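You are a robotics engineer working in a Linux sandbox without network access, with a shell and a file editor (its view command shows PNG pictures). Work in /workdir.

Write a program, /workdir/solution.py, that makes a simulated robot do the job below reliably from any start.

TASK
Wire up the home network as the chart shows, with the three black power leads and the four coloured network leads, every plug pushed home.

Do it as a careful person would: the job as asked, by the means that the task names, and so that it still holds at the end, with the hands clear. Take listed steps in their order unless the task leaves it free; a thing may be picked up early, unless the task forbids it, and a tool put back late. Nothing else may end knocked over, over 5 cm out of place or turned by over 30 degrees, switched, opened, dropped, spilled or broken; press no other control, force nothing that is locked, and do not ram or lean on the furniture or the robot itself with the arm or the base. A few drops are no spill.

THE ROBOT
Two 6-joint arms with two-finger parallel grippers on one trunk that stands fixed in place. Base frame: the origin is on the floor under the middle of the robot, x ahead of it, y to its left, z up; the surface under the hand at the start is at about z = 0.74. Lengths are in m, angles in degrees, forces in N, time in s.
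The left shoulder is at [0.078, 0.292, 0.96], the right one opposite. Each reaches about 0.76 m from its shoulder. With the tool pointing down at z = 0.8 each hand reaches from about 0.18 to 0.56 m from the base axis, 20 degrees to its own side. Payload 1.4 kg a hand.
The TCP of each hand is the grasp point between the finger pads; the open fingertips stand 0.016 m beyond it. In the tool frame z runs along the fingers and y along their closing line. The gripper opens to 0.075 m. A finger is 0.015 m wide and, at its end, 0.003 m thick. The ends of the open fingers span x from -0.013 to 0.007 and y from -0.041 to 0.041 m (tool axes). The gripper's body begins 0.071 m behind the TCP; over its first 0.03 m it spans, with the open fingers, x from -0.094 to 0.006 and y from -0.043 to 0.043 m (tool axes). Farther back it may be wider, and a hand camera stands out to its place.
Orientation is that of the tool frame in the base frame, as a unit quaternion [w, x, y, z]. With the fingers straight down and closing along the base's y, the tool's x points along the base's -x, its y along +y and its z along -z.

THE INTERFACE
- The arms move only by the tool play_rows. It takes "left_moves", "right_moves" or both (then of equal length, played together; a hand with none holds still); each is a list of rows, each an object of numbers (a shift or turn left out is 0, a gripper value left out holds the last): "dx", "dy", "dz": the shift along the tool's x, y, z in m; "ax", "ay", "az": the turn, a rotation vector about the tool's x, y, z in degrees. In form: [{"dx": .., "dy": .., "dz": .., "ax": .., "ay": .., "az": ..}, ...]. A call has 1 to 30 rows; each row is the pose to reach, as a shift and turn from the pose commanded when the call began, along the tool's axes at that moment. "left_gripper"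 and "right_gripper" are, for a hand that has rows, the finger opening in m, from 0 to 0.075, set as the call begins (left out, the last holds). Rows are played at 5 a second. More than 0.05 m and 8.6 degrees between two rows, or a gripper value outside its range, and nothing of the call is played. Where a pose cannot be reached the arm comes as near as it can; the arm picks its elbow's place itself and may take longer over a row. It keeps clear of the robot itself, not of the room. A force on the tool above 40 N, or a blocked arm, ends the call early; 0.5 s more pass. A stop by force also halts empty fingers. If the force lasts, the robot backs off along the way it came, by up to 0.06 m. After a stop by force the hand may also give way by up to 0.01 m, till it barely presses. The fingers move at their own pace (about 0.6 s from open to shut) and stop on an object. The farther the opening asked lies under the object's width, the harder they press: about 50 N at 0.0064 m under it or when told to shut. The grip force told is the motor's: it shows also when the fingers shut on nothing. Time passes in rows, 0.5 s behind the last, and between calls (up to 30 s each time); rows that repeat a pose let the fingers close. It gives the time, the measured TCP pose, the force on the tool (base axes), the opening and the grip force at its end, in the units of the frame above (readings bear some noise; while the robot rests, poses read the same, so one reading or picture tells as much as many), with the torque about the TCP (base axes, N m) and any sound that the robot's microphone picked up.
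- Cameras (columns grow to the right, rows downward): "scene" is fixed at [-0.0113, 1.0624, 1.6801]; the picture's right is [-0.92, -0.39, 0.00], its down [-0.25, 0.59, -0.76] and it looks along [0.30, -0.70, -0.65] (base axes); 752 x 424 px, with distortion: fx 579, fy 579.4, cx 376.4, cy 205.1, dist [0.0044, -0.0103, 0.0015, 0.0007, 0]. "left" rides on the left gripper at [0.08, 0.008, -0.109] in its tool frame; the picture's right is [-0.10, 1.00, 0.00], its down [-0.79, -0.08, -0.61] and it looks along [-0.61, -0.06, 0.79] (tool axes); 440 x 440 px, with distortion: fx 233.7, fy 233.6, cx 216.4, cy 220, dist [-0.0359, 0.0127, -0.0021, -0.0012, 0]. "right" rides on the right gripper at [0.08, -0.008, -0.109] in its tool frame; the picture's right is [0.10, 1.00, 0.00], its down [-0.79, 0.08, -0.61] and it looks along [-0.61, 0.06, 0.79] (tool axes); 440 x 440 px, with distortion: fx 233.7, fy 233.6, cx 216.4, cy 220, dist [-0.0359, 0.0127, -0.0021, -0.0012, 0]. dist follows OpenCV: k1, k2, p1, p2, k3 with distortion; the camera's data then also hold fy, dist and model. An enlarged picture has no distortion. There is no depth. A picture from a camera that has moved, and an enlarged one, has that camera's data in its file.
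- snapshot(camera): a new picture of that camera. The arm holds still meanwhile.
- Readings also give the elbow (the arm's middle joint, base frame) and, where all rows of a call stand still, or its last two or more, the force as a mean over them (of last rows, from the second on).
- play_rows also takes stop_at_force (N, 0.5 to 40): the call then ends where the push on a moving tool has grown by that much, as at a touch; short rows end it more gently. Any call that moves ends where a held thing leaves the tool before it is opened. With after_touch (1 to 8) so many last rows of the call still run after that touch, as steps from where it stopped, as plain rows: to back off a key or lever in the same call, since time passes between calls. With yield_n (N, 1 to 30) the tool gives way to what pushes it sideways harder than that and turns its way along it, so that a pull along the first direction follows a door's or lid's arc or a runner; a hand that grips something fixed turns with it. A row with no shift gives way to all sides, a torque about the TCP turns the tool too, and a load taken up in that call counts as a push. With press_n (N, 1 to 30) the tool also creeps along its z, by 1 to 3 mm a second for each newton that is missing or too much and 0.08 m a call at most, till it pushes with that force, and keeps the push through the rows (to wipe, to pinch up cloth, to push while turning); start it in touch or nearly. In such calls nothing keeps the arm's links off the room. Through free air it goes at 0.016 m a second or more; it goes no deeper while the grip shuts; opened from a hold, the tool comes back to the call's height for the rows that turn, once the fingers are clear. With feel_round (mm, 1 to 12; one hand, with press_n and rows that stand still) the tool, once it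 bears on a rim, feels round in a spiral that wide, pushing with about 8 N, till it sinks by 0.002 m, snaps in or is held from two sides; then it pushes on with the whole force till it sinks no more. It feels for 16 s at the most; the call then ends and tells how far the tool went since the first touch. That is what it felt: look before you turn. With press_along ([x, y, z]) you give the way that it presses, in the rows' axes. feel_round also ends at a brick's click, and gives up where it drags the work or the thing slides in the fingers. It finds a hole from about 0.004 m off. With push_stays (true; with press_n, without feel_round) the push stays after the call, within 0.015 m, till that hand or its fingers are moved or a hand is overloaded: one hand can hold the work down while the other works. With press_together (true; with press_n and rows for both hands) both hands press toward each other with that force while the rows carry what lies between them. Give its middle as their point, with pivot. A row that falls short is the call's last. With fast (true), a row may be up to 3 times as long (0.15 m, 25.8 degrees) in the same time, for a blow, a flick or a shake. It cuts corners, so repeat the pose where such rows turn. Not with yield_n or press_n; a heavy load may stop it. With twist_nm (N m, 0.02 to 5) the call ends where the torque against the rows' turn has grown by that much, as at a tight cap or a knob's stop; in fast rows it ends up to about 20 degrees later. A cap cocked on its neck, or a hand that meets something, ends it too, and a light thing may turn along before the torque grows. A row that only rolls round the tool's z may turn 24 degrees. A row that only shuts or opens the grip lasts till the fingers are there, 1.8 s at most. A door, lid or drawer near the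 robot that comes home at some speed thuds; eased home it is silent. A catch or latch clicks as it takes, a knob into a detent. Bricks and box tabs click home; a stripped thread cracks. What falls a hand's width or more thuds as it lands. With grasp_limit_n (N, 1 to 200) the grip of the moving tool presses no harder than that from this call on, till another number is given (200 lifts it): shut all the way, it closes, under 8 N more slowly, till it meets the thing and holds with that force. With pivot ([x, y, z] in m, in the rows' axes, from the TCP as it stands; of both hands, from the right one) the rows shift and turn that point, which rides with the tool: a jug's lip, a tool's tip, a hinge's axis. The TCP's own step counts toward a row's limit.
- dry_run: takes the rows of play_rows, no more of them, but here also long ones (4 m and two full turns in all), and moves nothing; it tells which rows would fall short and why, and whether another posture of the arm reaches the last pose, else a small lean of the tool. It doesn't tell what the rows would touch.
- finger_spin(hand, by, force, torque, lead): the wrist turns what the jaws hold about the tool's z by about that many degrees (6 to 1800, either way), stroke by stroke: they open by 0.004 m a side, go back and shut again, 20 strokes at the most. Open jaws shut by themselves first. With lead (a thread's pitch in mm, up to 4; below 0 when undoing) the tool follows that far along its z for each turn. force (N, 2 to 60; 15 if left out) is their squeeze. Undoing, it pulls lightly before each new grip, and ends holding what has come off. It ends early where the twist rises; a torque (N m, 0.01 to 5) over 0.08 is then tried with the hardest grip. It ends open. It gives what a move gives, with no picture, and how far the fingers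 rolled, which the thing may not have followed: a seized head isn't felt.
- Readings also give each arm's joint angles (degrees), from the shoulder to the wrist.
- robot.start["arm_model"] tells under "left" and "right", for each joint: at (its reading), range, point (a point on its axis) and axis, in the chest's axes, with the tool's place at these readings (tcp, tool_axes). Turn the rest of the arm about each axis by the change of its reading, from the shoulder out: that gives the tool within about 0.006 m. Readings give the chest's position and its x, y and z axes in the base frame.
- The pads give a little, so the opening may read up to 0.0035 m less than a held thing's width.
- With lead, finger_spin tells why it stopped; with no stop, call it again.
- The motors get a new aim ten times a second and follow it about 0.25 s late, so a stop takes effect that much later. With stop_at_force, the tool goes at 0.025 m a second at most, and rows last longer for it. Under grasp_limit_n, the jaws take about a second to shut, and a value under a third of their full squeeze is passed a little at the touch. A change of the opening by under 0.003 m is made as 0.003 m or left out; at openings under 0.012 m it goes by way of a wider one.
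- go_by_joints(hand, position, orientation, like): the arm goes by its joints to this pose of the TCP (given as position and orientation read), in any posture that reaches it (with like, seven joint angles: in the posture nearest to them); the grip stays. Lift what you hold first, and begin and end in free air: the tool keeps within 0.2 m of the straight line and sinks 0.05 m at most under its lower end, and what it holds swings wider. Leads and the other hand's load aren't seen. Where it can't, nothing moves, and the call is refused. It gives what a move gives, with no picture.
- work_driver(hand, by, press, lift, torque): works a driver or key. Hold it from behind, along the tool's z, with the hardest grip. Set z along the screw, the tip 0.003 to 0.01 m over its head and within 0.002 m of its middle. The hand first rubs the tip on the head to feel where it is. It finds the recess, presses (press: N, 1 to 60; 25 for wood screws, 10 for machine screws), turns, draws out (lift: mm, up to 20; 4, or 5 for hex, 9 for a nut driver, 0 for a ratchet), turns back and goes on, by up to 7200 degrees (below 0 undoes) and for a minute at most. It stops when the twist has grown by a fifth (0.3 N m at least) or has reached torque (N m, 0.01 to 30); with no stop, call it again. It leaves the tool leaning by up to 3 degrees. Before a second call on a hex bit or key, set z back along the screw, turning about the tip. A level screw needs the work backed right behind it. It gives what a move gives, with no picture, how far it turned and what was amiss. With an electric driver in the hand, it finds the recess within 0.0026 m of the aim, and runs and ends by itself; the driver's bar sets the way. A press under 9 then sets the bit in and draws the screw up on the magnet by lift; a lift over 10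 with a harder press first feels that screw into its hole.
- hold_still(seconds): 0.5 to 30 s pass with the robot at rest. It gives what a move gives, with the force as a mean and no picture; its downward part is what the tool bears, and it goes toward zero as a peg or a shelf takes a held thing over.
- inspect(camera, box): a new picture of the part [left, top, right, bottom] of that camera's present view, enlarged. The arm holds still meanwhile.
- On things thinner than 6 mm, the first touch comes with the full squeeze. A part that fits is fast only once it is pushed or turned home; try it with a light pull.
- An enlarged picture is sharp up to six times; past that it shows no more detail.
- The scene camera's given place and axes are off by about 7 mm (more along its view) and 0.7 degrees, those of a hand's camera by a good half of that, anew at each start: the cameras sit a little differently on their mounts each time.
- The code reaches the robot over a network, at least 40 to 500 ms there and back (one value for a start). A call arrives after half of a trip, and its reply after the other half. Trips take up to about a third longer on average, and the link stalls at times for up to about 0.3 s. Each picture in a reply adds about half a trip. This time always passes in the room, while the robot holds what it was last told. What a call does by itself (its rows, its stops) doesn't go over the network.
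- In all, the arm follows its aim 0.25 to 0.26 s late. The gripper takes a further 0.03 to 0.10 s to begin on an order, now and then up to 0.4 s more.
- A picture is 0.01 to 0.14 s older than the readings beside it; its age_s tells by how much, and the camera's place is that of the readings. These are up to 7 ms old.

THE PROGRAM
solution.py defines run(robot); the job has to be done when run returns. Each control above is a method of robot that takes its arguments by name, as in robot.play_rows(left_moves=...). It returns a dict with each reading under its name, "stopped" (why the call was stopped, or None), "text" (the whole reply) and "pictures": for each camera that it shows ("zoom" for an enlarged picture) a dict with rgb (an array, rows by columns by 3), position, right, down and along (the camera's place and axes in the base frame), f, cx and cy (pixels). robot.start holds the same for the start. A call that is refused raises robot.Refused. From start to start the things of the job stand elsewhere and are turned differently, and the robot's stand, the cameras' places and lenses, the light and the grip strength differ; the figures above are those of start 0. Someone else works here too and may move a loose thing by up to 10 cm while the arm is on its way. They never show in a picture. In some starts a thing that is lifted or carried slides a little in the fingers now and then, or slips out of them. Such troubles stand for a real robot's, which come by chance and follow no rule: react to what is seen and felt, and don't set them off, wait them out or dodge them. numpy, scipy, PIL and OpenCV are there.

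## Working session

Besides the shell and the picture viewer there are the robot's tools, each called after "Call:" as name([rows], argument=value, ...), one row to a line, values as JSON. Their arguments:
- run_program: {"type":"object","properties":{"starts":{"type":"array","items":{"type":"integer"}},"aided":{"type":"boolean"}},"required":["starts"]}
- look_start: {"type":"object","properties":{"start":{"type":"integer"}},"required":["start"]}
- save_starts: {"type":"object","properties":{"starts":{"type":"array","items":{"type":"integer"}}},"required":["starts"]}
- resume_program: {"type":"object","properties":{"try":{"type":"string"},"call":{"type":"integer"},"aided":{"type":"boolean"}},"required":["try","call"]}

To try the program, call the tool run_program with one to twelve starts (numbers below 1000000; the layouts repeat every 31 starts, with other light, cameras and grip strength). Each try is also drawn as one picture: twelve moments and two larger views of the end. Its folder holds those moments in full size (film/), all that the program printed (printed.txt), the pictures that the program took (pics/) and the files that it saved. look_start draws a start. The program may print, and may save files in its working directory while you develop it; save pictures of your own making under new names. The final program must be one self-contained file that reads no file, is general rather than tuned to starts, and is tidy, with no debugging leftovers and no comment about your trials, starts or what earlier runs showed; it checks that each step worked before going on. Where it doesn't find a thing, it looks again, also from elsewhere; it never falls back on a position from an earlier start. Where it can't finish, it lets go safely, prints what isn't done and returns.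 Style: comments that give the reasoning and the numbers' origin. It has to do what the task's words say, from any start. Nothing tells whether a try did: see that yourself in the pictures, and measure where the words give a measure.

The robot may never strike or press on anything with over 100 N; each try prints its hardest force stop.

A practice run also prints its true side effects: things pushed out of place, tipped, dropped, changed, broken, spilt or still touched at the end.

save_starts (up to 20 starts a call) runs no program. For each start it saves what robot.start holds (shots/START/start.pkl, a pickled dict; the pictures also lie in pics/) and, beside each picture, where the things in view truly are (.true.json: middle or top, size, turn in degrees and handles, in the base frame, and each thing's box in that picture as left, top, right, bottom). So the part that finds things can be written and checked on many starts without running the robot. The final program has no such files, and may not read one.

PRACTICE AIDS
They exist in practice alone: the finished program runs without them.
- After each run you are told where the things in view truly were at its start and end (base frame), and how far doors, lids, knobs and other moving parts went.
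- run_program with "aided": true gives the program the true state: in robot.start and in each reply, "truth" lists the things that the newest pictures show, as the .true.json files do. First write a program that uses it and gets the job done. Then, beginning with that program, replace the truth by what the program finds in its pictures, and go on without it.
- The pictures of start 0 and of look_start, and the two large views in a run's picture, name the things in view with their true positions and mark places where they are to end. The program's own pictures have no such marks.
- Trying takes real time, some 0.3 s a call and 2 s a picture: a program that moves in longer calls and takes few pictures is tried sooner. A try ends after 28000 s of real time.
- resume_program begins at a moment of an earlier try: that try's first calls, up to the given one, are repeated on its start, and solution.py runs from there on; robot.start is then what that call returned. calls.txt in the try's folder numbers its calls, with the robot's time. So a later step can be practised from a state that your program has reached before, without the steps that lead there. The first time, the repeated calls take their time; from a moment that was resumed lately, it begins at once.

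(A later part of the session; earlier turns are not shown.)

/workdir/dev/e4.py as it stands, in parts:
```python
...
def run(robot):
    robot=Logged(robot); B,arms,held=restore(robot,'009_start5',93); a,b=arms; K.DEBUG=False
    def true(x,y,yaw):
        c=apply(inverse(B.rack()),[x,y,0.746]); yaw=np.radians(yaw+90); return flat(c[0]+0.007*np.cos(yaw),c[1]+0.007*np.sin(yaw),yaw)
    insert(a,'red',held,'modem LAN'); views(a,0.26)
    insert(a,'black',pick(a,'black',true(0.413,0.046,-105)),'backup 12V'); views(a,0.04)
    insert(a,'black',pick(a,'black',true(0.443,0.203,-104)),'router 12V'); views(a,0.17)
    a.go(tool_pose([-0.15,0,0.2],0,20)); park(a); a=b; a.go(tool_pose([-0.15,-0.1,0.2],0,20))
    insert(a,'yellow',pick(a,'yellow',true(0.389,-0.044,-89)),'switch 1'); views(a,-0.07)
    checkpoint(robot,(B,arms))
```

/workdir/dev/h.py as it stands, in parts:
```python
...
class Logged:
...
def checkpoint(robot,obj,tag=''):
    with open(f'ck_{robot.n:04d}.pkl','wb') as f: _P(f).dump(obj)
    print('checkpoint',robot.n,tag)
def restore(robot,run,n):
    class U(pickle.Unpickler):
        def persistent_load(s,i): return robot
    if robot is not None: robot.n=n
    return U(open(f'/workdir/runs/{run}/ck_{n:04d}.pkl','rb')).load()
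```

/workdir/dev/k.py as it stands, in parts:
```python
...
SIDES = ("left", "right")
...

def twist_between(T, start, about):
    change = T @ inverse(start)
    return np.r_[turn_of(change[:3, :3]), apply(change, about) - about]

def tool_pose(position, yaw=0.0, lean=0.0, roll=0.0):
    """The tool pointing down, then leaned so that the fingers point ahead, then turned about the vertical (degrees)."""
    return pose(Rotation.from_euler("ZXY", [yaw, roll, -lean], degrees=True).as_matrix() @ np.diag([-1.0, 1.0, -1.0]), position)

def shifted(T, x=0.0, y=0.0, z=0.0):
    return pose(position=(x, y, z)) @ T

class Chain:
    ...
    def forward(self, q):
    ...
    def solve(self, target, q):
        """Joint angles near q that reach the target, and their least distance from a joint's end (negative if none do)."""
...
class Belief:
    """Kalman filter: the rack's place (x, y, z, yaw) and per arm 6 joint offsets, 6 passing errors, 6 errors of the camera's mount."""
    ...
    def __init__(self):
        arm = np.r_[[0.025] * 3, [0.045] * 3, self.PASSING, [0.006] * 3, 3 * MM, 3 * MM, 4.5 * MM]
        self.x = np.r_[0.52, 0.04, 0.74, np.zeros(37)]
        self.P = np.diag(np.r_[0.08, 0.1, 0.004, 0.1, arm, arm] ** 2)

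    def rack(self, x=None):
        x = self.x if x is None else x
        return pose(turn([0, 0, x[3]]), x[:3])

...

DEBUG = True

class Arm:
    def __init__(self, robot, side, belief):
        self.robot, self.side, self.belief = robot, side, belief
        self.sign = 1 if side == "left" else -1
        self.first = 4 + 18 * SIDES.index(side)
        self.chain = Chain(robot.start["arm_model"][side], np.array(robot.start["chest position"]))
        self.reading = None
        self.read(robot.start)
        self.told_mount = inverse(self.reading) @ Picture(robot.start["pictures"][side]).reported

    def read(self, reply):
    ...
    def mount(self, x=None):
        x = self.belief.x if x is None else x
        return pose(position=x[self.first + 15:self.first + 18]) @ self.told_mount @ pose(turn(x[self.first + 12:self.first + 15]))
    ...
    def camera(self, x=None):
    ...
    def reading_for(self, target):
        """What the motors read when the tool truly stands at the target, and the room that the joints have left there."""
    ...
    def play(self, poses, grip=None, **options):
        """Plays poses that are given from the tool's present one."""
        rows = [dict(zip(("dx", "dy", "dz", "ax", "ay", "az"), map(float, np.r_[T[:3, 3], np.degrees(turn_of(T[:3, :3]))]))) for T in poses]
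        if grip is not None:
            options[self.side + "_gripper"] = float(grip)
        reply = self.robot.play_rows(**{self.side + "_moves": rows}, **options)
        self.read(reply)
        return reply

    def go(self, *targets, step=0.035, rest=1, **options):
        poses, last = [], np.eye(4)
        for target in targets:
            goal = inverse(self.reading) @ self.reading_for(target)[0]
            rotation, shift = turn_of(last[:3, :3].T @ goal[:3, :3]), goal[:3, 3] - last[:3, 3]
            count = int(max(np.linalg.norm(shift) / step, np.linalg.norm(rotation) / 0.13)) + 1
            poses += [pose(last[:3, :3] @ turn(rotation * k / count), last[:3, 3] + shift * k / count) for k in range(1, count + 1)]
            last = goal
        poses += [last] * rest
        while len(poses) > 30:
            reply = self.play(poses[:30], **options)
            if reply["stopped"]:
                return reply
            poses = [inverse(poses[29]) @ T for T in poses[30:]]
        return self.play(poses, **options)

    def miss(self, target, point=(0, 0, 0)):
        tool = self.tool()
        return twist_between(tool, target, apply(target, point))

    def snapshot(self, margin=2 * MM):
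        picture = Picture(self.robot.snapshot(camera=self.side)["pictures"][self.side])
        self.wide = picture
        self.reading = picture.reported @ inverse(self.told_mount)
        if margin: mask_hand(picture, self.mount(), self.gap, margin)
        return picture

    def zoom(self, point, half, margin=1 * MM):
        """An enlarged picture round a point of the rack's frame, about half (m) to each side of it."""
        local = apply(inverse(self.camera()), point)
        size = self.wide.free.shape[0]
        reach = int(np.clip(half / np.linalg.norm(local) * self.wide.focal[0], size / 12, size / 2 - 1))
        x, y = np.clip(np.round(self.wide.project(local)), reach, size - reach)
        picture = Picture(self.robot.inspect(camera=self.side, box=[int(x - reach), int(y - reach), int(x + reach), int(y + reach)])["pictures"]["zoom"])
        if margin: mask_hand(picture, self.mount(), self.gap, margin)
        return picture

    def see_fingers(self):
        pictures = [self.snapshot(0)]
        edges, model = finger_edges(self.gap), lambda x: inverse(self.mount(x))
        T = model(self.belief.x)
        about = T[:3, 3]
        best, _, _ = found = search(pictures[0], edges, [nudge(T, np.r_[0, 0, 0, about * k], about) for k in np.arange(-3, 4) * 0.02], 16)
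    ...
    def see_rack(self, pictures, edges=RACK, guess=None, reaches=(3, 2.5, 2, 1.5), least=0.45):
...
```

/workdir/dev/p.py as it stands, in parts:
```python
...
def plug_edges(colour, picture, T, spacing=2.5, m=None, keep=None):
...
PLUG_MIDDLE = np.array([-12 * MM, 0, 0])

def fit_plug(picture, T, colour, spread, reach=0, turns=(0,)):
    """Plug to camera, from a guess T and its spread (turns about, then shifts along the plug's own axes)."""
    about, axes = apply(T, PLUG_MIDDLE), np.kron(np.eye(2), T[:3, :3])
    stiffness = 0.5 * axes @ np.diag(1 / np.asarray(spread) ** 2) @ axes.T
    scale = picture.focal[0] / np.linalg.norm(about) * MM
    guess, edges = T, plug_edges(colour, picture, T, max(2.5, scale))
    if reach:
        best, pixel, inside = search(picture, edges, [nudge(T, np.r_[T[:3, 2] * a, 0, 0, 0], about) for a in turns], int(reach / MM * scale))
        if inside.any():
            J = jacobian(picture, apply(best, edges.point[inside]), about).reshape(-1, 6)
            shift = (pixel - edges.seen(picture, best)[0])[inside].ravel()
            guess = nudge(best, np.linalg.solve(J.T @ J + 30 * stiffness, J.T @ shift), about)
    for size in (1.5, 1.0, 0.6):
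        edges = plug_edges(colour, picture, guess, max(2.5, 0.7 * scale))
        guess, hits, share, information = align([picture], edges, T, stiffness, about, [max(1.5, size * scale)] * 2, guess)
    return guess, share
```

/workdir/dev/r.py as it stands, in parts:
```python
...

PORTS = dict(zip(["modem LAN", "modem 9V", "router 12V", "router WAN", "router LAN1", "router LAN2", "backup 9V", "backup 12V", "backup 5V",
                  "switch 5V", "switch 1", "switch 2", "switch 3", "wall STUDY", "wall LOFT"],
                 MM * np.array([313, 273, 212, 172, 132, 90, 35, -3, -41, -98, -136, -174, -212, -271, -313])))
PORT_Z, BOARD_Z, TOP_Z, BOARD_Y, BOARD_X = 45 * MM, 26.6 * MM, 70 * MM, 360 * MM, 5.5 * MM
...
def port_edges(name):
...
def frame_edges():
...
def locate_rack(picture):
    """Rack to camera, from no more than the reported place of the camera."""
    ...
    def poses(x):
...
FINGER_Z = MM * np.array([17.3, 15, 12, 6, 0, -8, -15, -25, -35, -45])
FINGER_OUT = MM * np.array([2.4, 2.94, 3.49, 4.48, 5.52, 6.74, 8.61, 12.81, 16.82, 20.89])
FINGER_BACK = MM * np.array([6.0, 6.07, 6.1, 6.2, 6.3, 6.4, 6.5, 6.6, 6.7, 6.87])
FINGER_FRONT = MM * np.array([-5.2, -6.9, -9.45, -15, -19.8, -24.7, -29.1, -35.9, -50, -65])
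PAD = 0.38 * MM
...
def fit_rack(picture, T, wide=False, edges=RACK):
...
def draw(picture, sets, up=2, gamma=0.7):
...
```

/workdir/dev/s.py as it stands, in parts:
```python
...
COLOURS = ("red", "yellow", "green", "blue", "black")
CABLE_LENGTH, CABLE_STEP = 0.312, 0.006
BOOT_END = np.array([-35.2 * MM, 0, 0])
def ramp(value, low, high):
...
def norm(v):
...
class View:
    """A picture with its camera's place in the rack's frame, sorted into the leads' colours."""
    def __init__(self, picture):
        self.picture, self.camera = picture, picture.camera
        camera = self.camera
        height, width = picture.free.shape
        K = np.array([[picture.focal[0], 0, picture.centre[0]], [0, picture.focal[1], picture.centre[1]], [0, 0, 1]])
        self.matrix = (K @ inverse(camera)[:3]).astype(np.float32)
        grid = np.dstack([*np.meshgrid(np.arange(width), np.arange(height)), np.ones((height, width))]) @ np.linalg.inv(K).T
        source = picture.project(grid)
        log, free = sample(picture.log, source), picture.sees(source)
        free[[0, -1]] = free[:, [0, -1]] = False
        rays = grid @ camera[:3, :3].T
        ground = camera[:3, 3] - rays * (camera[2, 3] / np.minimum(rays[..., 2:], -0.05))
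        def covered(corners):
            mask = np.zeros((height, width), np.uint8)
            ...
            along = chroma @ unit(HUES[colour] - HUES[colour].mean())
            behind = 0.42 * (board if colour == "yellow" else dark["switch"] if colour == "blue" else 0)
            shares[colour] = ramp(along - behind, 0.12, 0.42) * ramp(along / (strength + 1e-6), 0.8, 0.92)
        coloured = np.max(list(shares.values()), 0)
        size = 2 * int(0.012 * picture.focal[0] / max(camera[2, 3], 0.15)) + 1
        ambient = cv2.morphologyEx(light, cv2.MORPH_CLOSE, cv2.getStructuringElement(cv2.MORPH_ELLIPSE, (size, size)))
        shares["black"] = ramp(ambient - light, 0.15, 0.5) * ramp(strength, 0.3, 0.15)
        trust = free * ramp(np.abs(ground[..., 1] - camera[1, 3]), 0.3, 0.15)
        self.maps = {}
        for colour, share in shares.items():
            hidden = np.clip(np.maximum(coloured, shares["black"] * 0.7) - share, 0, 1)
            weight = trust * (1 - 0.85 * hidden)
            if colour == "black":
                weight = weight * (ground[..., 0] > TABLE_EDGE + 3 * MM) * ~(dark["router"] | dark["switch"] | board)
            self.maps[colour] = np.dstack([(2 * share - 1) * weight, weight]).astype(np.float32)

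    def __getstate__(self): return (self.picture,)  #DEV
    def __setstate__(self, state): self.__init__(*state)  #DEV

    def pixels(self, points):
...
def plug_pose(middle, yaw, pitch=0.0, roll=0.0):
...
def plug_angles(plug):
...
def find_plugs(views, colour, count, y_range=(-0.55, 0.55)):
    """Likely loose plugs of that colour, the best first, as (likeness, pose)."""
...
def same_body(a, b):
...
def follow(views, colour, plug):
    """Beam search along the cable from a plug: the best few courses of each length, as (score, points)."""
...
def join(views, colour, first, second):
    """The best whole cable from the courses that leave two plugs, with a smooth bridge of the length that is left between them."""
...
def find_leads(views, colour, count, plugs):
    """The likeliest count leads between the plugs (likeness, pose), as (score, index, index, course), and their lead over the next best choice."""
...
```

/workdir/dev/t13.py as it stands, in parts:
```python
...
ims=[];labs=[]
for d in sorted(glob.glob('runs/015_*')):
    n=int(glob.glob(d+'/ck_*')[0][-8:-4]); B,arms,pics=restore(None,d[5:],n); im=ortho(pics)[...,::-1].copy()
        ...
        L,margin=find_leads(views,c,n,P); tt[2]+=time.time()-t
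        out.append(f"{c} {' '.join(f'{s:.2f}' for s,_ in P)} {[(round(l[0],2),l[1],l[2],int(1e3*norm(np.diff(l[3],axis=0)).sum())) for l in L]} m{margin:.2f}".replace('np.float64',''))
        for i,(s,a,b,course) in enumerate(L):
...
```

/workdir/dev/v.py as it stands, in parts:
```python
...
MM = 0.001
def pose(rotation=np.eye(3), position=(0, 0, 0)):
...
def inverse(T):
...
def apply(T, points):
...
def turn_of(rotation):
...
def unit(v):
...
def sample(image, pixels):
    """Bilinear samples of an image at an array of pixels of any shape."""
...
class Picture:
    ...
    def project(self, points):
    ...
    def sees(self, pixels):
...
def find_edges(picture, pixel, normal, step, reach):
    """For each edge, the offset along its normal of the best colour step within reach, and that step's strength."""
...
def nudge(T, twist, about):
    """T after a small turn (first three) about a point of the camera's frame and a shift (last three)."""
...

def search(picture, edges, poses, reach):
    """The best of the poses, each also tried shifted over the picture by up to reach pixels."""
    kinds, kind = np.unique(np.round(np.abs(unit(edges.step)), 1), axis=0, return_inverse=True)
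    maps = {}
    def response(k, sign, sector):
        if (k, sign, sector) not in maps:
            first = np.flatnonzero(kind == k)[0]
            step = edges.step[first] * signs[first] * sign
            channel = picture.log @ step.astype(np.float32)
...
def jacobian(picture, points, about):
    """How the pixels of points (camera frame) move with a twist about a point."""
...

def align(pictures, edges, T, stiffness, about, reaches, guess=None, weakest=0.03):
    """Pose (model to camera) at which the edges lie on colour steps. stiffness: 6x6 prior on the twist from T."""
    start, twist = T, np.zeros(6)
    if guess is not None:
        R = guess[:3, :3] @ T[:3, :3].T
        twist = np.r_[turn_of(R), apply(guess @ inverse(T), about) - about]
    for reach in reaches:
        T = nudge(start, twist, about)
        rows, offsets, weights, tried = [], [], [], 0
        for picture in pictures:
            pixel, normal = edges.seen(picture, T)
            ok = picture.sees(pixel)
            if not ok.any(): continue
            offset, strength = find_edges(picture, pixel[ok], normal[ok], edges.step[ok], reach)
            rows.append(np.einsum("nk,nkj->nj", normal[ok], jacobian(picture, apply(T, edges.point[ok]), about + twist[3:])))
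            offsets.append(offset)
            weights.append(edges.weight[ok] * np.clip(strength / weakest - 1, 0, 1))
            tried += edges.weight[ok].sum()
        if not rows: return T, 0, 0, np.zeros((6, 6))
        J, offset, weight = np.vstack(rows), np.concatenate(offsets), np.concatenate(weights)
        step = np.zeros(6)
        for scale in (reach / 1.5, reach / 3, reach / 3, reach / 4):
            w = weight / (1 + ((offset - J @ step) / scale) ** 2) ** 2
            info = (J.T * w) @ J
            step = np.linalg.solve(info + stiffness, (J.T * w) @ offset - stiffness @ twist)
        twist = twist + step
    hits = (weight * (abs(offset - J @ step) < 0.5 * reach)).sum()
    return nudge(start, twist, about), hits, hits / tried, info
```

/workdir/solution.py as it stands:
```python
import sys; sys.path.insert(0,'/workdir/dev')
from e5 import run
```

```bash
cd /workdir; mkdir -p old; cp -r dev old/dev1; python - <<'EOF'
import re
v=open('dev/v.py').read()
a=v.index('def align(')
v=v[:a]+'''def align(pictures, edges, T, stiffness, about, reaches, guess=None, swell=0.0):
    """Pose (model to camera) at which the edges lie on colour steps. stiffness is the 6x6 prior on the twist from T.
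    swell (pixels) is how much thicker or thinner than the model blur may make the whole outline look."""
    start, twist = T, np.zeros(6) if guess is None else twist_between(guess, T, about)
    for reach in reaches:
        T = nudge(start, twist, about)
        rows, offsets, weights, tried = [], [], [], 0
        for picture in pictures:
            pixel, normal = edges.seen(picture, T)
            ok = picture.sees(pixel)
            if ok.any():
                offset, strength = find_edges(picture, pixel[ok], normal[ok], edges.step[ok], reach)
                rows.append(np.einsum("nk,nkj->nj", normal[ok], jacobian(picture, apply(T, edges.point[ok]), about + twist[3:])))
                offsets.append(offset)
                weights.append(edges.weight[ok] * np.clip(strength / 0.03 - 1, 0, 1))
                tried += edges.weight[ok].sum()
        if not rows:
            return T, 0, 0, np.zeros((6, 6))
        J, offset, weight = np.vstack(rows), np.concatenate(offsets), np.concatenate(weights)
        misfit = offset
        for scale in (reach / 1.5, reach / 3, reach / 3, reach / 4):
            w = weight / (1 + (misfit / scale) ** 2) ** 2
            common = w * swell ** 2 / (0.5 + w.sum() * swell ** 2)
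            weighted = J.T * w - np.outer(J.T @ w, common)
            information = weighted @ J
            step = np.linalg.solve(information + stiffness, weighted @ offset - stiffness @ twist)
            misfit = offset - J @ step
            misfit = misfit - common @ misfit
        twist = twist + step
    hits = (weight * (abs(misfit) < 0.5 * reach)).sum()
    return nudge(start, twist, about), hits, hits / tried, information
'''
v=v.replace('def search(','''def twist_between(T, start, about):
    change = T @ inverse(start)
    return np.r_[turn_of(change[:3, :3]), apply(change, about) - about]

def search(''')
open('dev/v.py','w').write(v)
p=open('dev/p.py').read()
p=p[:p.index('def fit_plug')]+'''def doubt(roll, pitch, yaw, along, across, up):
    """A plug's covariance in its own axes, from degrees and millimetres."""
    return np.diag(np.r_[np.radians([roll, pitch, yaw]), MM * np.array([along, across, up])] ** 2)

def fit_plug(picture, T, colour, spread, reach=0, turns=(0,)):
    """Plug to camera from a guess T and its covariance; also the new covariance and the share of the outline that was found."""
    about, axes = apply(T, PLUG_MIDDLE), np.kron(np.eye(2), T[:3, :3])
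    stiffness = 0.5 * axes @ np.linalg.inv(spread) @ axes.T
    scale = picture.focal[0] / np.linalg.norm(about) * MM
    guess, edges = T, plug_edges(colour, picture, T, max(2.5, scale))
    if reach:
        best, pixel, inside = search(picture, edges, [nudge(T, np.r_[T[:3, 2] * a, 0, 0, 0], about) for a in turns], int(reach / MM * scale))
        if inside.any():
            J = jacobian(picture, apply(best, edges.point[inside]), about).reshape(-1, 6)
            shift = (pixel - edges.seen(picture, best)[0])[inside].ravel()
            guess = nudge(best, np.linalg.solve(J.T @ J + 30 * stiffness, J.T @ shift), about)
    for size in (1.5, 1.0, 0.6):
        edges = plug_edges(colour, picture, guess, max(2.5, 0.7 * scale))
        guess, _, share, information = align([picture], edges, T, 4 * stiffness, about, [max(1.5, size * scale)] * 2, guess, 0.25 * scale)
    return guess, 0.5 * axes.T @ np.linalg.inv(stiffness + information / 4) @ axes, share
'''
open('dev/p.py','w').write(p)
k=open('dev/k.py').read()
k=k.replace('''def twist_between(T, start, about):
    change = T @ inverse(start)
    return np.r_[turn_of(change[:3, :3]), apply(change, about) - about]

''','')
k=k.replace("self.x = np.r_[0.52, 0.04, 0.74, np.zeros(37)]","self.x = np.r_[0.52, 0.04, 0.738, np.zeros(37)]").replace("np.r_[0.08, 0.1, 0.004, 0.1, arm, arm]","np.r_[0.08, 0.1, 0.007, 0.1, arm, arm]")
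k=k.replace("DEBUG = True\n",'''DEBUG = False

class Trouble(Exception):
    """A step didn't go as planned; the hand lets go and the job is looked at afresh."""

JOINT_STIFFNESS = np.array([350, 350, 350, 20, 20, 20.0])
TRAVEL_Z = 0.11
''')
k=k.replace("        self.reading = None\n","        self.reading, self.sounds = None, []\n")
k=k.replace('''        reply = self.robot.play_rows(**{self.side + "_moves": rows}, **options)
        self.read(reply)
        return reply
''','''        reply = self.ask(self.robot.play_rows, **{self.side + "_moves": rows}, **options)
        self.read(reply)
        if reply["stopped"]:
            raise Trouble(reply["stopped"])

    def ask(self, control, **arguments):
        reply = control(**arguments)
        if reply.get("heard"):
            self.sounds.append(str(reply["heard"]))
        return reply

    def heard(self, sound):
        return any(sound in text for text in self.sounds)

    def grip(self, gap):
        self.play([np.eye(4)] * 3, grip=gap)
''')
k=k.replace('''            reply = self.play(poses[:30], **options)
            if reply["stopped"]:
                return reply
''','''            self.play(poses[:30], **options)
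''').replace("        return self.play(poses, **options)\n",'''        self.play(poses, **options)

    def reaches(self, *targets):
        return all(self.reading_for(target)[1] > 0.04 for target in targets)

    def travel(self, target, **options):
        """To the target by way of a height that clears the rack and the leads."""
        here = self.tool()
        over = [shifted(T, z=TRAVEL_Z - T[2, 3]) for T in (here, target) if T[2, 3] < TRAVEL_Z - 0.01]
        self.go(*over, target, **options)

    def settle(self, target, tolerance, tries=6):
        """Friction makes small moves fall short or jump, so the miss (mm along the rack's axes) is taken out bit by bit."""
        for _ in range(tries):
            miss, tool = self.miss(target), self.tool()
            if (np.abs(miss[3:]) < MM * np.array(tolerance)).all() and np.abs(miss[:3]).max() < 0.03:
                break
            self.go(nudge(tool, -0.6 * miss, tool[:3, 3]))

    def loaded(self, target, point, force):
        """The command under which the soft joints hold the tool at the target while a point of it pushes ahead with that force."""
        goal = self.reading_for(target)[0]
        q, _ = self.chain.solve(goal @ inverse(self.reading) @ self.chain.forward(self.q)[0], self.q)
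        T, J = self.chain.forward(q)
        push = self.belief.rack()[:3, 0] * force
        give = J.T @ np.r_[np.cross(T[:3, :3] @ point, push), push] / JOINT_STIFFNESS
        return goal @ inverse(T) @ self.chain.forward(q + give)[0]
''')
k=k.replace('Picture(self.robot.snapshot(camera=self.side)["pictures"][self.side])','Picture(self.ask(self.robot.snapshot, camera=self.side)["pictures"][self.side])')
k=k.replace('Picture(self.robot.inspect(camera=self.side, box=','Picture(self.ask(self.robot.inspect, camera=self.side, box=')
open('dev/k.py','w').write(k)
s=open('dev/s.py').read()
s=s.replace('''        self.maps = {}
''','''        self.maps, self.ground_y = {}, ground[..., 1].astype(np.float32)
''').replace('''    def __getstate__(self): return (self.picture,)  #DEV
    def __setstate__(self, state): self.__init__(*state)  #DEV
''','''    def forget(self, low, high):
        self.gone = getattr(self, "gone", []) + [(low, high)]  #DEV
        for values in self.maps.values():
            values[(self.ground_y > low) & (self.ground_y < high)] = 0

    def __getstate__(self): return (self.picture, getattr(self, "gone", []))  #DEV
    def __setstate__(self, state): self.__init__(state[0]); [self.forget(*g) for g in state[1]]  #DEV
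''')
open('dev/s.py','w').write(s)
EOF
cat > dev/c.py <<'EOF'
from s import *

LINKS = [("red", "modem LAN", "router WAN"), ("yellow", "router LAN2", "switch 1"), ("blue", "switch 2", "wall LOFT"),
         ("green", "switch 3", "wall STUDY"), ("black", "modem 9V", "backup 9V"), ("black", "router 12V", "backup 12V"),
         ("black", "backup 5V", "switch 5V")]

def port_pose(name):
    return pose(position=[0, PORTS[name], PORT_Z])

def nose_length(colour):
    return 9 * MM if colour == "black" else 13 * MM

def plug_points(plug):
    """Spots along a plug, each with the radius that it stands for."""
    x, radius = MM * np.array([[-33, -30, -27, -24, -21, -18, -15, -12, -9, -6, -3, 0, 3, 6, 9], [3, 4, 4, 5, 7, 7, 7, 7, 7, 7, 7, 6, 5, 5, 4]])
    return np.c_[apply(plug, np.outer(x, [1, 0, 0])), radius, np.tile(plug[:3, 0], (len(x), 1))]

def cable_points(course):
    return np.c_[course, np.full(len(course), 2.3 * MM), unit(np.gradient(course, axis=0))]

class Lead:
    """Two plugs' poses, the ports that they are in (None if loose), and the cable's course from the first to the second."""

    def __init__(self, colour, plugs, ports, course):
        self.colour, self.plugs, self.ports, self.course = colour, list(plugs), list(ports), course

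    def course_from(self, end):
        return self.course[::-1] if end else self.course

    def points(self):
        return np.vstack([cable_points(self.course)] + [plug_points(plug) for plug in self.plugs])

    def span(self):
        y = self.points()[:, 1]
        return y.min(), y.max()

HAND_Z = np.r_[FINGER_Z, MM * np.array([-55, -71, -88, -92, -160])]
HAND_FRONT = np.r_[FINGER_FRONT, MM * np.array([-80, -94, -94, -94, -94])]
HAND_BACK = np.r_[FINGER_BACK, MM * np.array([7, 7, 7, 100, 100])]
HAND_OUT = np.r_[FINGER_OUT, MM * np.array([25, 31, 33, 33, 40])]

def intrusion(tool, gap, spots):
    """How far, sideways, each spot (point and radius) lies inside the hand, the room between the fingers included."""
    (x, y, z), radius = apply(inverse(tool), spots[:, :3]).T, spots[:, 3]
    front, back, out = (np.interp(-z, -HAND_Z, values) for values in (HAND_FRONT, HAND_BACK, HAND_OUT))
    within = np.minimum(np.minimum(x - front, back - x), HAND_Z[0] - z) + np.minimum(radius, 3 * MM)
    return ramp(within, -MM, MM) * np.maximum(gap / 2 + PAD + out + radius - np.abs(y), 0)

def rack_spots(ports):
    section = MM * np.array([(6, 8), (6, 17), (6, 26), (0, 35), (0, 45), (0, 55), (0, 63), (1, 70), (15, 70), (35, 70), (60, 70)]
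                            + [(115, z) for z in range(80, 300, 20)])
    spots = [(x, y, z, 2 * MM) for x, z in section for y in np.arange(-BOARD_Y, BOARD_Y, 0.008)]
    return np.vstack([spots] + [plug_points(port_pose(name))[3:12, :4] for name in ports])

def above_table(tool):
    """The tool, raised if need be till the fingertips clear the table by a millimetre."""
    lowest = apply(tool, [(x, y, FINGER_Z[0]) for x in (-5.2 * MM, 6 * MM) for y in (-0.01, 0.01)])[:, 2].min()
    return shifted(tool, z=max(0, MM - lowest))

def hold(lean, back):
    """The tool in the frame of a plug that it holds so far back from the body's front, with the fingertips 5 mm under its axis."""
    tips = FINGER_Z[0] * np.cos(np.radians(lean)) + 6 * MM * abs(np.sin(np.radians(lean)))
    return tool_pose([-back, 0, tips - 5 * MM], 0, lean)

class Grasp:
    """The hand comes down, that far open, at a slide's distance along the plug, and slides to the tool's pose."""

    def __init__(self, plug, holding, gap, slide, price):
        self.holding, self.gap, self.slide, self.price = holding, gap, slide, price
        self.tool = above_table(plug @ holding)
        self.entry = shifted(self.tool, *(slide * unit(plug[:2, 0])))

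    def cost(self, hard, soft):
        """A cable under the fingers as they come down is trapped; one met while sliding is pushed away unless it lies lengthwise."""
        if max(intrusion(tool, self.gap, hard).max() for tool in (self.entry, self.tool)) > 0:
            return np.inf
        down, there = intrusion(self.entry, self.gap, soft), intrusion(self.tool, self.gap, soft)
        lengthwise = 0.08 + (1 - (soft[:, 4:] @ self.tool[:3, 1]) ** 2) ** 3
        return self.price + ((down + np.maximum(there - down, 0) * lengthwise) * ramp(soft[:, 2], 0.06, 0.015)).sum() / 0.05

def plug_grasps(plug):
    """The grasps with which a plug can be pushed home."""
    return [Grasp(plug, hold(lean, back * MM), gap * MM, slide * MM, price + (28 - gap) * 0.02 + abs(slide) * 0.008)
            for lean, back, price in ((35, 20, 0), (27, 23, 0.25)) for gap in (28, 22) for slide in (0, -12, 12, -22, 22)]

def obstacles(leads, lead, end):
    """What may be in the way of grasping one end of a lead: all but that plug and the first stretch of its own cable."""
    own = [cable_points(lead.course_from(end))[22:], plug_points(lead.plugs[1 - end])]
    return np.vstack(own + [other.points() for other in leads if other is not lead])

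def near(spots, point, radius):
    return spots[norm(spots[:, :2] - point[:2]) < radius]

def arc(left, right):
    """The course that a cable is expected to take between two ports."""
    t = np.linspace(0, 1, 105)[:, None]
    a, b = (apply(port_pose(name), BOOT_END) for name in (left, right))
    depth = 0.5 * np.sqrt(CABLE_LENGTH ** 2 - norm(a - b) ** 2) * 0.93
    return a + (3 * t ** 2 - 2 * t ** 3) * (b - a) + 4 * t * (1 - t) * [-depth, 0, 0] + np.minimum(4 * t * (1 - t) * 1.3, 1) ** 2 * [0, 0, -0.04]
EOF
cat > dev/j.py <<'EOF'
from c import *
from functools import lru_cache

STATIONS = np.linspace(-0.44, 0.44, 12)
AIMS = MM * np.array([(0, 0), (0, 0), (0, 1.5), (0, -1.5), (1.5, 0), (-1.5, 0)])

class Job:
    def __init__(self, robot):
        self.robot, self.belief = robot, Belief()
        self.arms = [Arm(robot, side, self.belief) for side in SIDES]
        self.out = None
        self.views, self.leads, self.failures = {}, [], []

    def note(self, *words): pass  #DEV
    def show(self, *things): pass  #DEV

    def filled(self):
        return [port for lead in self.leads for port in lead.ports if port]

    def rack_edges(self):
        return sum((port_edges(name) for name in PORTS if name not in self.filled()), frame_edges())

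    def in_base(self, *arguments):
        return inverse(self.belief.rack()) @ tool_pose(*arguments)

    def park(self, arm):
        here = arm.tool()
        arm.go(shifted(here, z=max(0, 0.2 - here[2, 3])), self.in_base([0.27, 0.43 * arm.sign, 0.98]))

    def use(self, arm):
        """Only one arm at a time works over the table."""
        if self.out not in (None, arm):
            self.park(self.out)
        self.out = arm
        return arm

    def calibrate(self):
        for arm in self.arms:
            self.park(arm)
        for arm in self.arms:
            self.use(arm)
            sign, good = arm.sign, []
            arm.go(self.in_base([0.33, 0.2 * sign, 0.97], 0, 25))
            picture = arm.snapshot(6 * MM)
            good.append(arm.see_rack([picture], guess=fit_rack(picture, locate_rack(picture)[0])[0]))
            arm.go(tool_pose([-0.17, 0.33 * sign, 0.10]))
            for gap in (0.075, 0.045, 0.02):
                arm.grip(gap)
                good.append(arm.see_fingers())
            stops = ((-0.12, 0.09, 0, 35), (-0.08, 0.07, -20, 35), (-0.10, 0.10, 20, 20), (-0.06, 0.07, 0, 35), (-0.10, 0.07, 0, 35))
            for y, (x, z, yaw, lean) in zip(np.linspace(0.27 * sign, -self.belief.x[1], 5), stops):
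                arm.go(tool_pose([x, y, z], yaw * sign, lean))
                picture = arm.snapshot()
                good.append(arm.see_rack([picture], guess=fit_rack(picture, inverse(arm.camera()), True)[0]))
            self.note("calibrated", "".join(str(int(g)) for g in good), np.round(self.belief.x[:4], 3))  #DEV

    def forget(self, low, high):
        """Things between these two places along the rack may have moved."""
        self.views = {k: view for k, view in self.views.items() if not low - 0.03 < STATIONS[k] < high + 0.03}
        for view in self.views.values():
            view.forget(low, high)

    def survey(self):
        """Takes the missing views of the table, from two heights in turn, so that cables in all directions are seen in stereo."""
        missing = [k for k in range(len(STATIONS)) if k not in self.views]
        while missing:
            k = min(missing, key=lambda k: abs(STATIONS[k] - self.out.tool()[1, 3]) + 0.3 * (missing[0] < k < missing[-1]))
            missing.remove(k)
            y = STATIONS[k]
            targets = [tool_pose([-0.24, y, 0.2], 0, -2), tool_pose([-0.22, y, 0.2], 0, 5)] * (k % 2) + [tool_pose([-0.15, y, 0.16], 0, 12)]
            options = [(arm, target) for target in targets for arm in sorted(self.arms, key=lambda arm: arm is not self.out)
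                       if arm.sign * (y + self.belief.x[1]) > -0.07 and arm.reaches(target)]
            if options:
                arm, target = options[0]
                self.use(arm).travel(target, grip=0.075)
                picture = arm.snapshot()
                arm.see_rack([picture], self.rack_edges())
                picture.camera = arm.camera()
                self.views[k] = View(picture)

    def find(self):
        """Finds all leads anew in the views; the plugs that are home are known."""
        views, leads = list(self.views.values()), []
        seated = [port_pose(name) for name in self.filled()]
        for colour in COLOURS:
            known = [lead for lead in self.leads if lead.colour == colour]
            for lead in known:
                if all(lead.ports):
                    course = join(views, colour, *(follow(views, colour, plug) for plug in lead.plugs))[1]
                    leads.append(Lead(colour, lead.plugs, lead.ports, lead.course if course is None else course))
            count = sum(link[0] == colour for link in LINKS) - sum(all(lead.ports) for lead in known)
            if count:
                ports = [port for lead in known if not all(lead.ports) for port in lead.ports if port]
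                plugs = [(2.0, port_pose(port)) for port in ports]
                plugs += [(score, plug) for score, plug in find_plugs(views, colour, 4 * count + 2 + (colour == "black") * (6 - 2 * count))
                          if not any(same_body(plug, other) for other in seated)]
                ports += [None] * len(plugs)
                found, margin = find_leads(views, colour, count, plugs)
                leads += [Lead(colour, (plugs[a][1], plugs[b][1]), (ports[a], ports[b]), course) for _, a, b, course in found]
                if len(found) < count or colour == "black" and margin < 0.15 or min(f[0] for f in found) < 1.2: self.note("find", colour, [round(f[0], 2) for f in found], round(margin, 2))  #DEV
        self.leads = leads
        self.show("survey")  #DEV

    def best_grasp(self, lead, end, port, plug=None, arms=None):
        """The least obstructed grasp of a plug by an arm that can also take it to the port, as (cost, arm, grasp)."""
        plug = lead.plugs[end] if plug is None else plug
        hard, soft = near(rack_spots(self.filled()), plug[:3, 3], 0.2), near(obstacles(self.leads, lead, end), plug[:3, 3], 0.1)
        hard = np.vstack([hard, [[1, 0, 0, 0]]])
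        options = sorted(((grasp.cost(hard, soft), grasp) for grasp in plug_grasps(plug)), key=lambda option: option[0])
        arms = arms or sorted(self.arms, key=lambda arm: -arm.sign * (PORTS[port] + plug[1, 3] + 2 * self.belief.x[1]))
        for cost, grasp in options:
            for arm in arms:
                if cost < np.inf and arm.reaches(grasp.tool, shifted(grasp.entry, z=0.06), shifted(port_pose(port), 0.01) @ grasp.holding):
                    return cost, arm, grasp
        return np.inf, None, None

    def penalty(self, plug):
        return sum(norm(plug[:3, 3] - place) < 0.02 for place in self.failures)

    def choose(self):
        """The next plug and its port. A lead that is half in comes first; else the first step of the cheapest order of the rest."""
        filled = self.filled()
        for lead in self.leads:
            if any(lead.ports) and not all(lead.ports):
                end = lead.ports.index(None)
                link = next(link for link in LINKS if lead.ports[1 - end] in link)
                return lead, end, next(port for port in link[1:] if port not in filled)
        leads = [lead for lead in self.leads if not any(lead.ports)]
        links = [link for link in LINKS if link[1] not in filled and link[2] not in filled]
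        steps = []
        for i, lead in enumerate(leads):
            for end, (plug, other) in enumerate((lead.plugs, lead.plugs[::-1])):
                side = 1 if apply(inverse(plug), other[:3, 3])[1] < 0 else -1
                grasps = plug_grasps(plug)[:3]
                def hindrance(spots):
                    return min(3, min(grasp.cost(np.array([[1.0, 0, 0, 0]]), spots) for grasp in grasps))
                by_lead = [0 if other_lead is lead else hindrance(other_lead.points()) for other_lead in leads]
                by_link = [hindrance(cable_points(arc(*link[1:]))) for link in links]
                for j, link in enumerate(links):
                    if link[0] == lead.colour:
                        port = link[1] if side > 0 else link[2]
                        away = side * (PORTS[port] - plug[1, 3])
                        lands = PORTS[port] - side * (0.054 + 0.7 * max(away, 0) + 0.1 * min(away, 0))
                        def crowding(names):
                            return sum(2 * np.exp(-((PORTS[name] - lands) / 0.033) ** 2) for name in names)
                        own = crowding(filled) + (max(away - 0.04, 0) / 0.1) ** 2 + (max(-away - 0.03, 0) / 0.1) ** 2
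                        now = min(self.best_grasp(lead, end, port)[0], 4) + self.penalty(plug)
                        steps.append((i, j, end, port, own, now, by_lead, [c + crowding(l[1:]) for c, l in zip(by_link, links)]))
        @lru_cache(None)
        def cheapest(done_leads, done_links):
            best = (0 if len(done_leads) == len(leads) else np.inf, None)
            for i, j, end, port, own, now, by_lead, by_link in steps:
                if i not in done_leads and j not in done_links:
                    later = sum(c for k, c in enumerate(by_lead) if k not in done_leads) + sum(by_link[k] for k in done_links)
                    cost = own + (0.7 * later + 0.3 * now if done_leads else now) + cheapest(done_leads | {i}, done_links | {j})[0]
                    best = min(best, (cost, (leads[i], end, port)), key=lambda option: option[0])
            return best
        return cheapest(frozenset(), frozenset())[1]

    def look_at(self, arm, colour, plug, spread, reach, turns=(0,), rack=True):
        """The plug's pose in the tool's frame, from an enlarged picture and a guess in that frame."""
        if rack:
            arm.see_rack([arm.snapshot()], self.rack_edges())
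        picture = arm.zoom(apply(arm.tool() @ plug(), PLUG_MIDDLE), 0.04)
        fitted, spread, share = fit_plug(picture, inverse(arm.mount()) @ plug(), colour, spread, reach, turns)
        self.show("plug", arm, picture, colour, fitted, share)  #DEV
        return arm.mount() @ fitted, spread, share

    def pick(self, lead, end, port, arm, grasp):
        colour, plug = lead.colour, lead.plugs[end]
        _, pitch, _ = plug_angles(plug)
        if plug[2, 3] < 9 * MM and abs(pitch) < 0.15:
            plug = plug_pose(np.r_[apply(plug, PLUG_MIDDLE)[:2], 6.5 * MM], plug_angles(plug)[0])
        spread = doubt(2, 4, 6, 3, 3, 1 + 0.1 * (plug[2, 3] / MM - 6))
        self.use(arm).travel(shifted(grasp.tool, z=0.09), grip=0.04)
        for height in (0.09, 0.035):
            if height < 0.09:
                arm.go(shifted(grasp.tool, z=height), grip=grasp.gap)
            seen, spread, share = self.look_at(arm, colour, lambda: inverse(arm.tool()) @ plug, spread + doubt(0, 0.5, 0.5, 0.6, 0.6, 0.4),
                                               height / 12, (-0.12, 0, 0.12))
            if share < 0.4:
                raise Trouble("the plug isn't where it was seen")
            plug = arm.tool() @ seen
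            level = plug_pose(apply(plug, PLUG_MIDDLE), *plug_angles(plug)[:2])
            cost, _, grasp = self.best_grasp(lead, end, port, level, [arm])
            if grasp is None:
                raise Trouble("no grasp fits the plug as it lies")
        self.note("grasp", round(cost, 2), grasp.gap, grasp.slide, grasp.price)  #DEV
        arm.go(shifted(grasp.entry, z=0.03), shifted(grasp.entry, z=0.014), grip=grasp.gap)
        arm.settle(shifted(grasp.entry, z=0.014), (3, 1.5, 3), 3)
        arm.go(grasp.entry, grasp.tool, step=0.008)
        arm.settle(grasp.tool, (1.5, 1.2, 0.8), 4)
        held = inverse(arm.tool()) @ plug
        arm.grip(0)
        arm.grip(0)
        self.note("shut", arm.gap, np.round(arm.miss(grasp.tool)[3:] / MM, 1), arm.force)  #DEV
        if abs(arm.gap - (10.8 if colour == "black" else 12.8) * MM) > 1.2 * MM:
            raise Trouble("the fingers didn't shut on the plug's sides")
        # The pads centre the plug and turn it square to them.
        axis, middle = unit(held[:3, 0] * [1, 0, 1]), apply(held, PLUG_MIDDLE) * [1, 0, 1]
        rotation = np.c_[axis, [0, 1, 0], np.cross(axis, [0, 1, 0])]
        arm.go(shifted(arm.tool(), -0.01, 0, 0.03))
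        return self.measure(arm, colour, pose(rotation, middle - rotation @ PLUG_MIDDLE), doubt(1, 4, 1, 1.5, 0.5, 1.5), rack=False)

    def measure(self, arm, colour, held, spread, rack):
        seen, narrowed, share = self.look_at(arm, colour, lambda: held, spread, 3 * MM, rack=rack)
        return (seen, narrowed) if share > 0.6 else (held, spread)

    def insert(self, arm, colour, held, spread, name):
        port, nose = port_pose(name), nose_length(colour)
        def at(x, y=0.0, z=0.0):
            return shifted(port, x, y, z) @ inverse(held)
        now = arm.tool() @ held
        arm.go(pose(now[:3, :3], [min(now[0, 3], -0.06), now[1, 3], 0.075]) @ inverse(held), at(-0.06, 0, 0.03), at(-0.055, 0, 0.005))
        for dy, dz in AIMS:
            held, spread = self.measure(arm, colour, held, spread + doubt(0.5, 2, 0.5, 0.7, 0.3, 0.7), rack=False)
            arm.go(at(-nose - 0.005, dy, dz))
            arm.see_rack([arm.snapshot(), arm.zoom(port[:3, 3], 0.075)], self.rack_edges())
            arm.settle(at(-nose - 0.002, dy, dz), (1.2, 0.6, 0.6), 8)
            arm.sounds.clear()
            command, trail = arm.reading_for(arm.tool())[0], []
            for x, force in ((5 * MM - nose, 0), (-0.4 * nose, 4), (-MM, 8), (MM, 12), (3 * MM, 16), (5 * MM, 20), (6 * MM, 24), (7 * MM, 28), (8 * MM, 32)):
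                pushing = arm.loaded(at(x, dy, dz), held[:3, 3], force)
                arm.play([inverse(command) @ pushing] * 3)
                command, depth = pushing, (arm.tool() @ held)[0, 3]
                trail.append(np.round(((arm.tool() @ held)[:3, 3] - port[:3, 3]) / MM, 1).tolist())  #DEV
                if arm.heard("snap") or force >= 12 and depth < -nose + 0.004 + force * 0.25 * MM:
                    break
            home = arm.heard("snap")
            self.note("push", name, "HOME" if home else "failed", force, trail[2], trail[-1], arm.force)  #DEV
            ease = ((0.002, 0.6), (0.002, 0.3), (0.002, 0), (0.002, 0)) if home else ((-0.002, 0.6), (-0.006, 0.3), (-0.012, 0), (-0.02, 0))
            arm.play([inverse(command) @ arm.loaded(at(x, dy, dz), held[:3, 3], share * force) for x, share in ease])
            if home or arm.heard("snap"):
                return
            arm.go(at(-0.03), at(-0.055, 0, 0.005))
        raise Trouble(f"the plug won't go into {name}")

    def let_go(self, arm):
        arm.grip(max(arm.gap, 0.024))
        here = arm.tool()
        arm.go(shifted(here, -0.005, 0, 0.03), shifted(here, -0.03, 0, max(0.06, TRAVEL_Z - here[2, 3])))

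    def step(self):
        self.survey()
        self.find()
        lead, end, port = self.choose()
        cost, arm, grasp = self.best_grasp(lead, end, port)
        self.note("PLAN", lead.colour, port, arm and arm.side, round(cost, 2), lead.plugs[end], "other", lead.plugs[1 - end])  #DEV
        low, high = lead.span()
        low, high = min(low, PORTS[port] - 0.06), max(high, PORTS[port] + 0.06)
        spans = [(low, high)] + [(a, b) for a, b in (other.span() for other in self.leads if not any(other.ports)) if a < high and b > low]
        self.forget(min(a for a, _ in spans) - 0.02, max(b for _, b in spans) + 0.02)
        if grasp is None:
            return False
        try:
            held, spread = self.pick(lead, end, port, arm, grasp)
            self.insert(arm, lead.colour, held, spread, port)
            lead.plugs[end], lead.ports[end] = port_pose(port), port
        except Trouble as trouble:
            self.note("TROUBLE", trouble)  #DEV
            self.failures.append(lead.plugs[end][:3, 3])
        self.let_go(arm)
        return True
EOF
cat > dev/d.py <<'EOF'
"""Development wrapper: notes, pictures, checkpoints."""
from j import *
from h import Logged, checkpoint, restore
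import time, glob, os, traceback
np.set_printoptions(suppress=True,linewidth=200,precision=2)
def fmt(T): return f"({T[0,3]*1e3:.0f},{T[1,3]*1e3:.0f},{T[2,3]*1e3:.0f}|{np.degrees(plug_angles(T)[0]):.0f},{np.degrees(plug_angles(T)[1]):.0f})"
def fine(T): return f"{np.round(T[:3,3]*1e3,1)}{np.round(np.degrees(plug_angles(T)),1)}"
def ortho(pics,z=0.004,res=1.0):
    X,Y=np.meshgrid(np.arange(40,-340,-res)*MM,np.arange(480,-480,-res)*MM,indexing='ij'); P=np.dstack([X,Y,0*X+z]); out=np.zeros(X.shape+(3,),np.float32); best=np.full(X.shape,1e9)
    for p in pics:
        L=apply(inverse(p.camera),P); px=p.project(L); d=np.linalg.norm(L,axis=2)+10*~p.sees(px)
        m=d<best; out[m]=sample(p.rgb,px)[m]; best[m]=d[m]
    return (255*(out/255)**0.75).astype(np.uint8)
def px(P): return np.c_[480-np.atleast_2d(P)[:,1]*1e3,40-np.atleast_2d(P)[:,0]*1e3].round().astype(np.int32)
BGR={'red':(0,0,255),'yellow':(0,255,255),'green':(0,255,0),'blue':(255,128,0),'black':(255,0,255)}
def overview(job):
    im=ortho([v.picture for v in job.views.values()])[...,::-1].copy()
    for l in job.leads:
        for T,port in zip(l.plugs,l.ports):
            u,v=px(apply(T,[[0,0,0],[-0.035,0,0]])); cv2.arrowedLine(im,tuple(v),tuple(u),(255,255,0) if port else (255,255,255),1)
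        for q in px(l.course[::2]): im[max(q[1],0):q[1]+1,max(q[0],0):q[0]+1]=BGR[l.colour] if l.colour=='black' else (255,255,255)
    return im
class Dev(Job):
    def note(s,*w):
        line=f'#{s.robot.n} '+' '.join(fmt(x) if isinstance(x,np.ndarray) and x.shape==(4,4) else str(x).replace('np.float64','').replace('np.float32','') for x in w)
        open('notes.txt','a').write(line+'\n')
    def show(s,kind,*a):
        if kind=='survey': cv2.imwrite(f'top_{s.robot.n:04d}.jpg',overview(s))
        if kind=='plug':
            arm,z,colour,T,share=a
            cv2.imwrite(f'plug_{s.robot.n:04d}.jpg',draw(z,[(plug_edges(colour,z,T,6),T,(255,255,255))],1)[...,::-1])
            s.note('  plug',fine(arm.camera()@T),'hand',fine(hold(35,0.02)@arm.mount()@T),round(share,2))
def run(robot,resume=None):
    robot=Logged(robot); t0=time.time()
    if resume: job=restore(robot,*resume); job.__class__=Dev
    else:
        job=Dev(robot); job.calibrate()
    try:
        for i in range(22):
            if len(job.filled())==14: break
            job.survey(); checkpoint(robot,job)
            if not job.step(): break
    except Exception: job.note(traceback.format_exc())
    job.survey(); job.find(); job.park(job.out)
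    job.note('END',len(job.filled()),round(time.time()-t0),round(time.process_time())); print('END',len(job.filled()),'troubles',len(job.failures))
EOF
sed -i "s/    print('checkpoint',robot.n,tag)//" dev/h.py
cat solution.py; printf 'import sys\nsys.path.insert(0,"/workdir/dev")\nfrom d import run\n' > solution.py
cat > dev/t15.py <<'EOF'
import sys,glob,time; sys.path[:0]=['/workdir/dev','/workdir']
from d import *
for d in sorted(glob.glob('runs/015_*')):
    n=int(glob.glob(d+'/ck_*')[0][-8:-4]); B,arms,pics=restore(None,d[5:],n)
    j=Job.__new__(Job); j.belief,j.arms,j.leads,j.failures=B,arms,[],[]; j.views={i:View(p) for i,p in enumerate(pics)}
    j.find(); out=[]; t=time.time()
    while len(j.filled())<14:
        l,e,port=j.choose(); c,a,g=j.best_grasp(l,e,port); out.append(f"{l.colour[:3]}{l.plugs[e][1,3]*1e3:.0f}>{PORTS[port]*1e3:.0f}:{c:.1f}")
        link=next(k for k in LINKS if port in k); l.ports=list(link[1:]); l.plugs=[port_pose(p) for p in l.ports]; l.course=arc(*l.ports)
    print(d[9:],' '.join(out),round(time.time()-t,1))
EOF
python dev/t15.py
```

```text
import sys; sys.path.insert(0,'/workdir/dev')
from e5 import run
start1 bla-119>-98:0.0 blu-185>-174:0.0 gre-377>-271:0.0 bla203>212:0.0 red351>313:0.0 bla69>35:0.0 yel107>90:0.0 1.2
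start12 red343>313:0.0 blu-264>-313:0.0 gre-360>-271:0.0 bla68>35:0.0 yel8>90:0.0 bla-148>-98:0.1 bla114>-3:0.1 1.5
start18 blu-182>-174:0.0 bla-42>-98:0.0 yel105>90:0.4 bla230>212:0.0 red345>313:0.0 gre-356>-271:0.0 bla60>35:0.3 1.3
start23 blu-194>-174:0.0 gre-373>-271:0.0 yel41>90:0.0 bla218>273:0.0 bla-150>-98:0.2 bla184>212:0.0 red290>172:0.0 1.5
start26 blu-171>-174:0.0 bla87>35:0.0 yel5>90:0.0 bla-133>-98:0.4 bla223>212:0.1 red214>313:0.0 gre-262>-212:0.0 1.3
start29 red274>313:0.0 blu-167>-174:0.0 bla67>35:0.0 yel1>90:0.0 bla-90>-98:0.0 bla228>212:0.0 gre-315>-271:0.5 3.2
start6 blu-199>-174:0.0 gre-359>-271:0.0 yel37>90:0.0 bla-46>-98:0.0 bla245>212:0.0 red350>313:0.0 bla145>273:0.0 3.1
start9 bla78>35:0.0 yel-57>-136:0.0 bla-163>-98:0.0 blu-155>-174:0.0 gre-345>-271:0.0 bla229>212:0.0 red313>172:0.0 4.3
```

Call:
run_program(starts=[1])

```text
start 1: the program ran to its end; ended at 728 s after 468 calls; force stops 0; side effects: none; picture: runs/016_start1/film.png
truly, at the start (base frame, m): network lead middle [0.321, 0.352, 0.743]; network plug middle [0.395, 0.428, 0.746], turned -59.0 degrees; network plug middle [0.425, 0.383, 0.746], turned -60.0 degrees; power lead middle [0.307, 0.27, 0.743]; power plug middle [0.414, 0.281, 0.746], turned -94.0 degrees; power plug middle [0.405, 0.229, 0.746], turned -100.0 degrees; power lead middle [0.359, 0.193, 0.743]; power plug middle [0.465, 0.203, 0.746], turned -99.0 degrees; power plug middle [0.457, 0.15, 0.746], turned -99.0 degrees; network lead middle [0.298, 0.162, 0.745]; network plug middle [0.405, 0.186, 0.746], turned -91.0 degrees; network plug middle [0.4, 0.132, 0.746], turned -92.0 degrees; power lead middle [0.333, 0.029, 0.743]; power plug middle [0.439, 0.013, 0.746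], turned -113.0 degrees; power plug middle [0.418, -0.037, 0.746], turned -113.0 degrees; network lead middle [0.278, -0.192, 0.743]
truly, at the end (base frame, m): network lead middle [0.388, 0.379, 0.759]; network plug middle [0.497, 0.392, 0.785], turned -90.0 degrees; network plug middle [0.485, 0.37, 0.747], turned -77.0 degrees; power lead middle [0.41, 0.184, 0.768]; power plug middle [0.495, 0.291, 0.785], turned -90.0 degrees; power plug middle [0.495, 0.076, 0.785], turned -91.0 degrees; power lead middle [0.359, 0.192, 0.743]; power plug middle [0.466, 0.203, 0.746], turned -99.0 degrees; power plug middle [0.457, 0.15, 0.746], turned -99.0 degrees; network lead middle [0.298, 0.162, 0.745]; network plug middle [0.405, 0.186, 0.746], turned -91.0 degrees; network plug middle [0.4, 0.132, 0.746], turned -92.0 degrees; power lead middle [0.394, 0.009, 0.765]; power plug middle [0.495, 0.038, 0.785], turned -90.0 degrees; power plug middle [0.495, -0.019, 0.785], turned -90.0 degrees; network lead middle [0.407, -0.111, 0.773]
END 8 troubles 1
```

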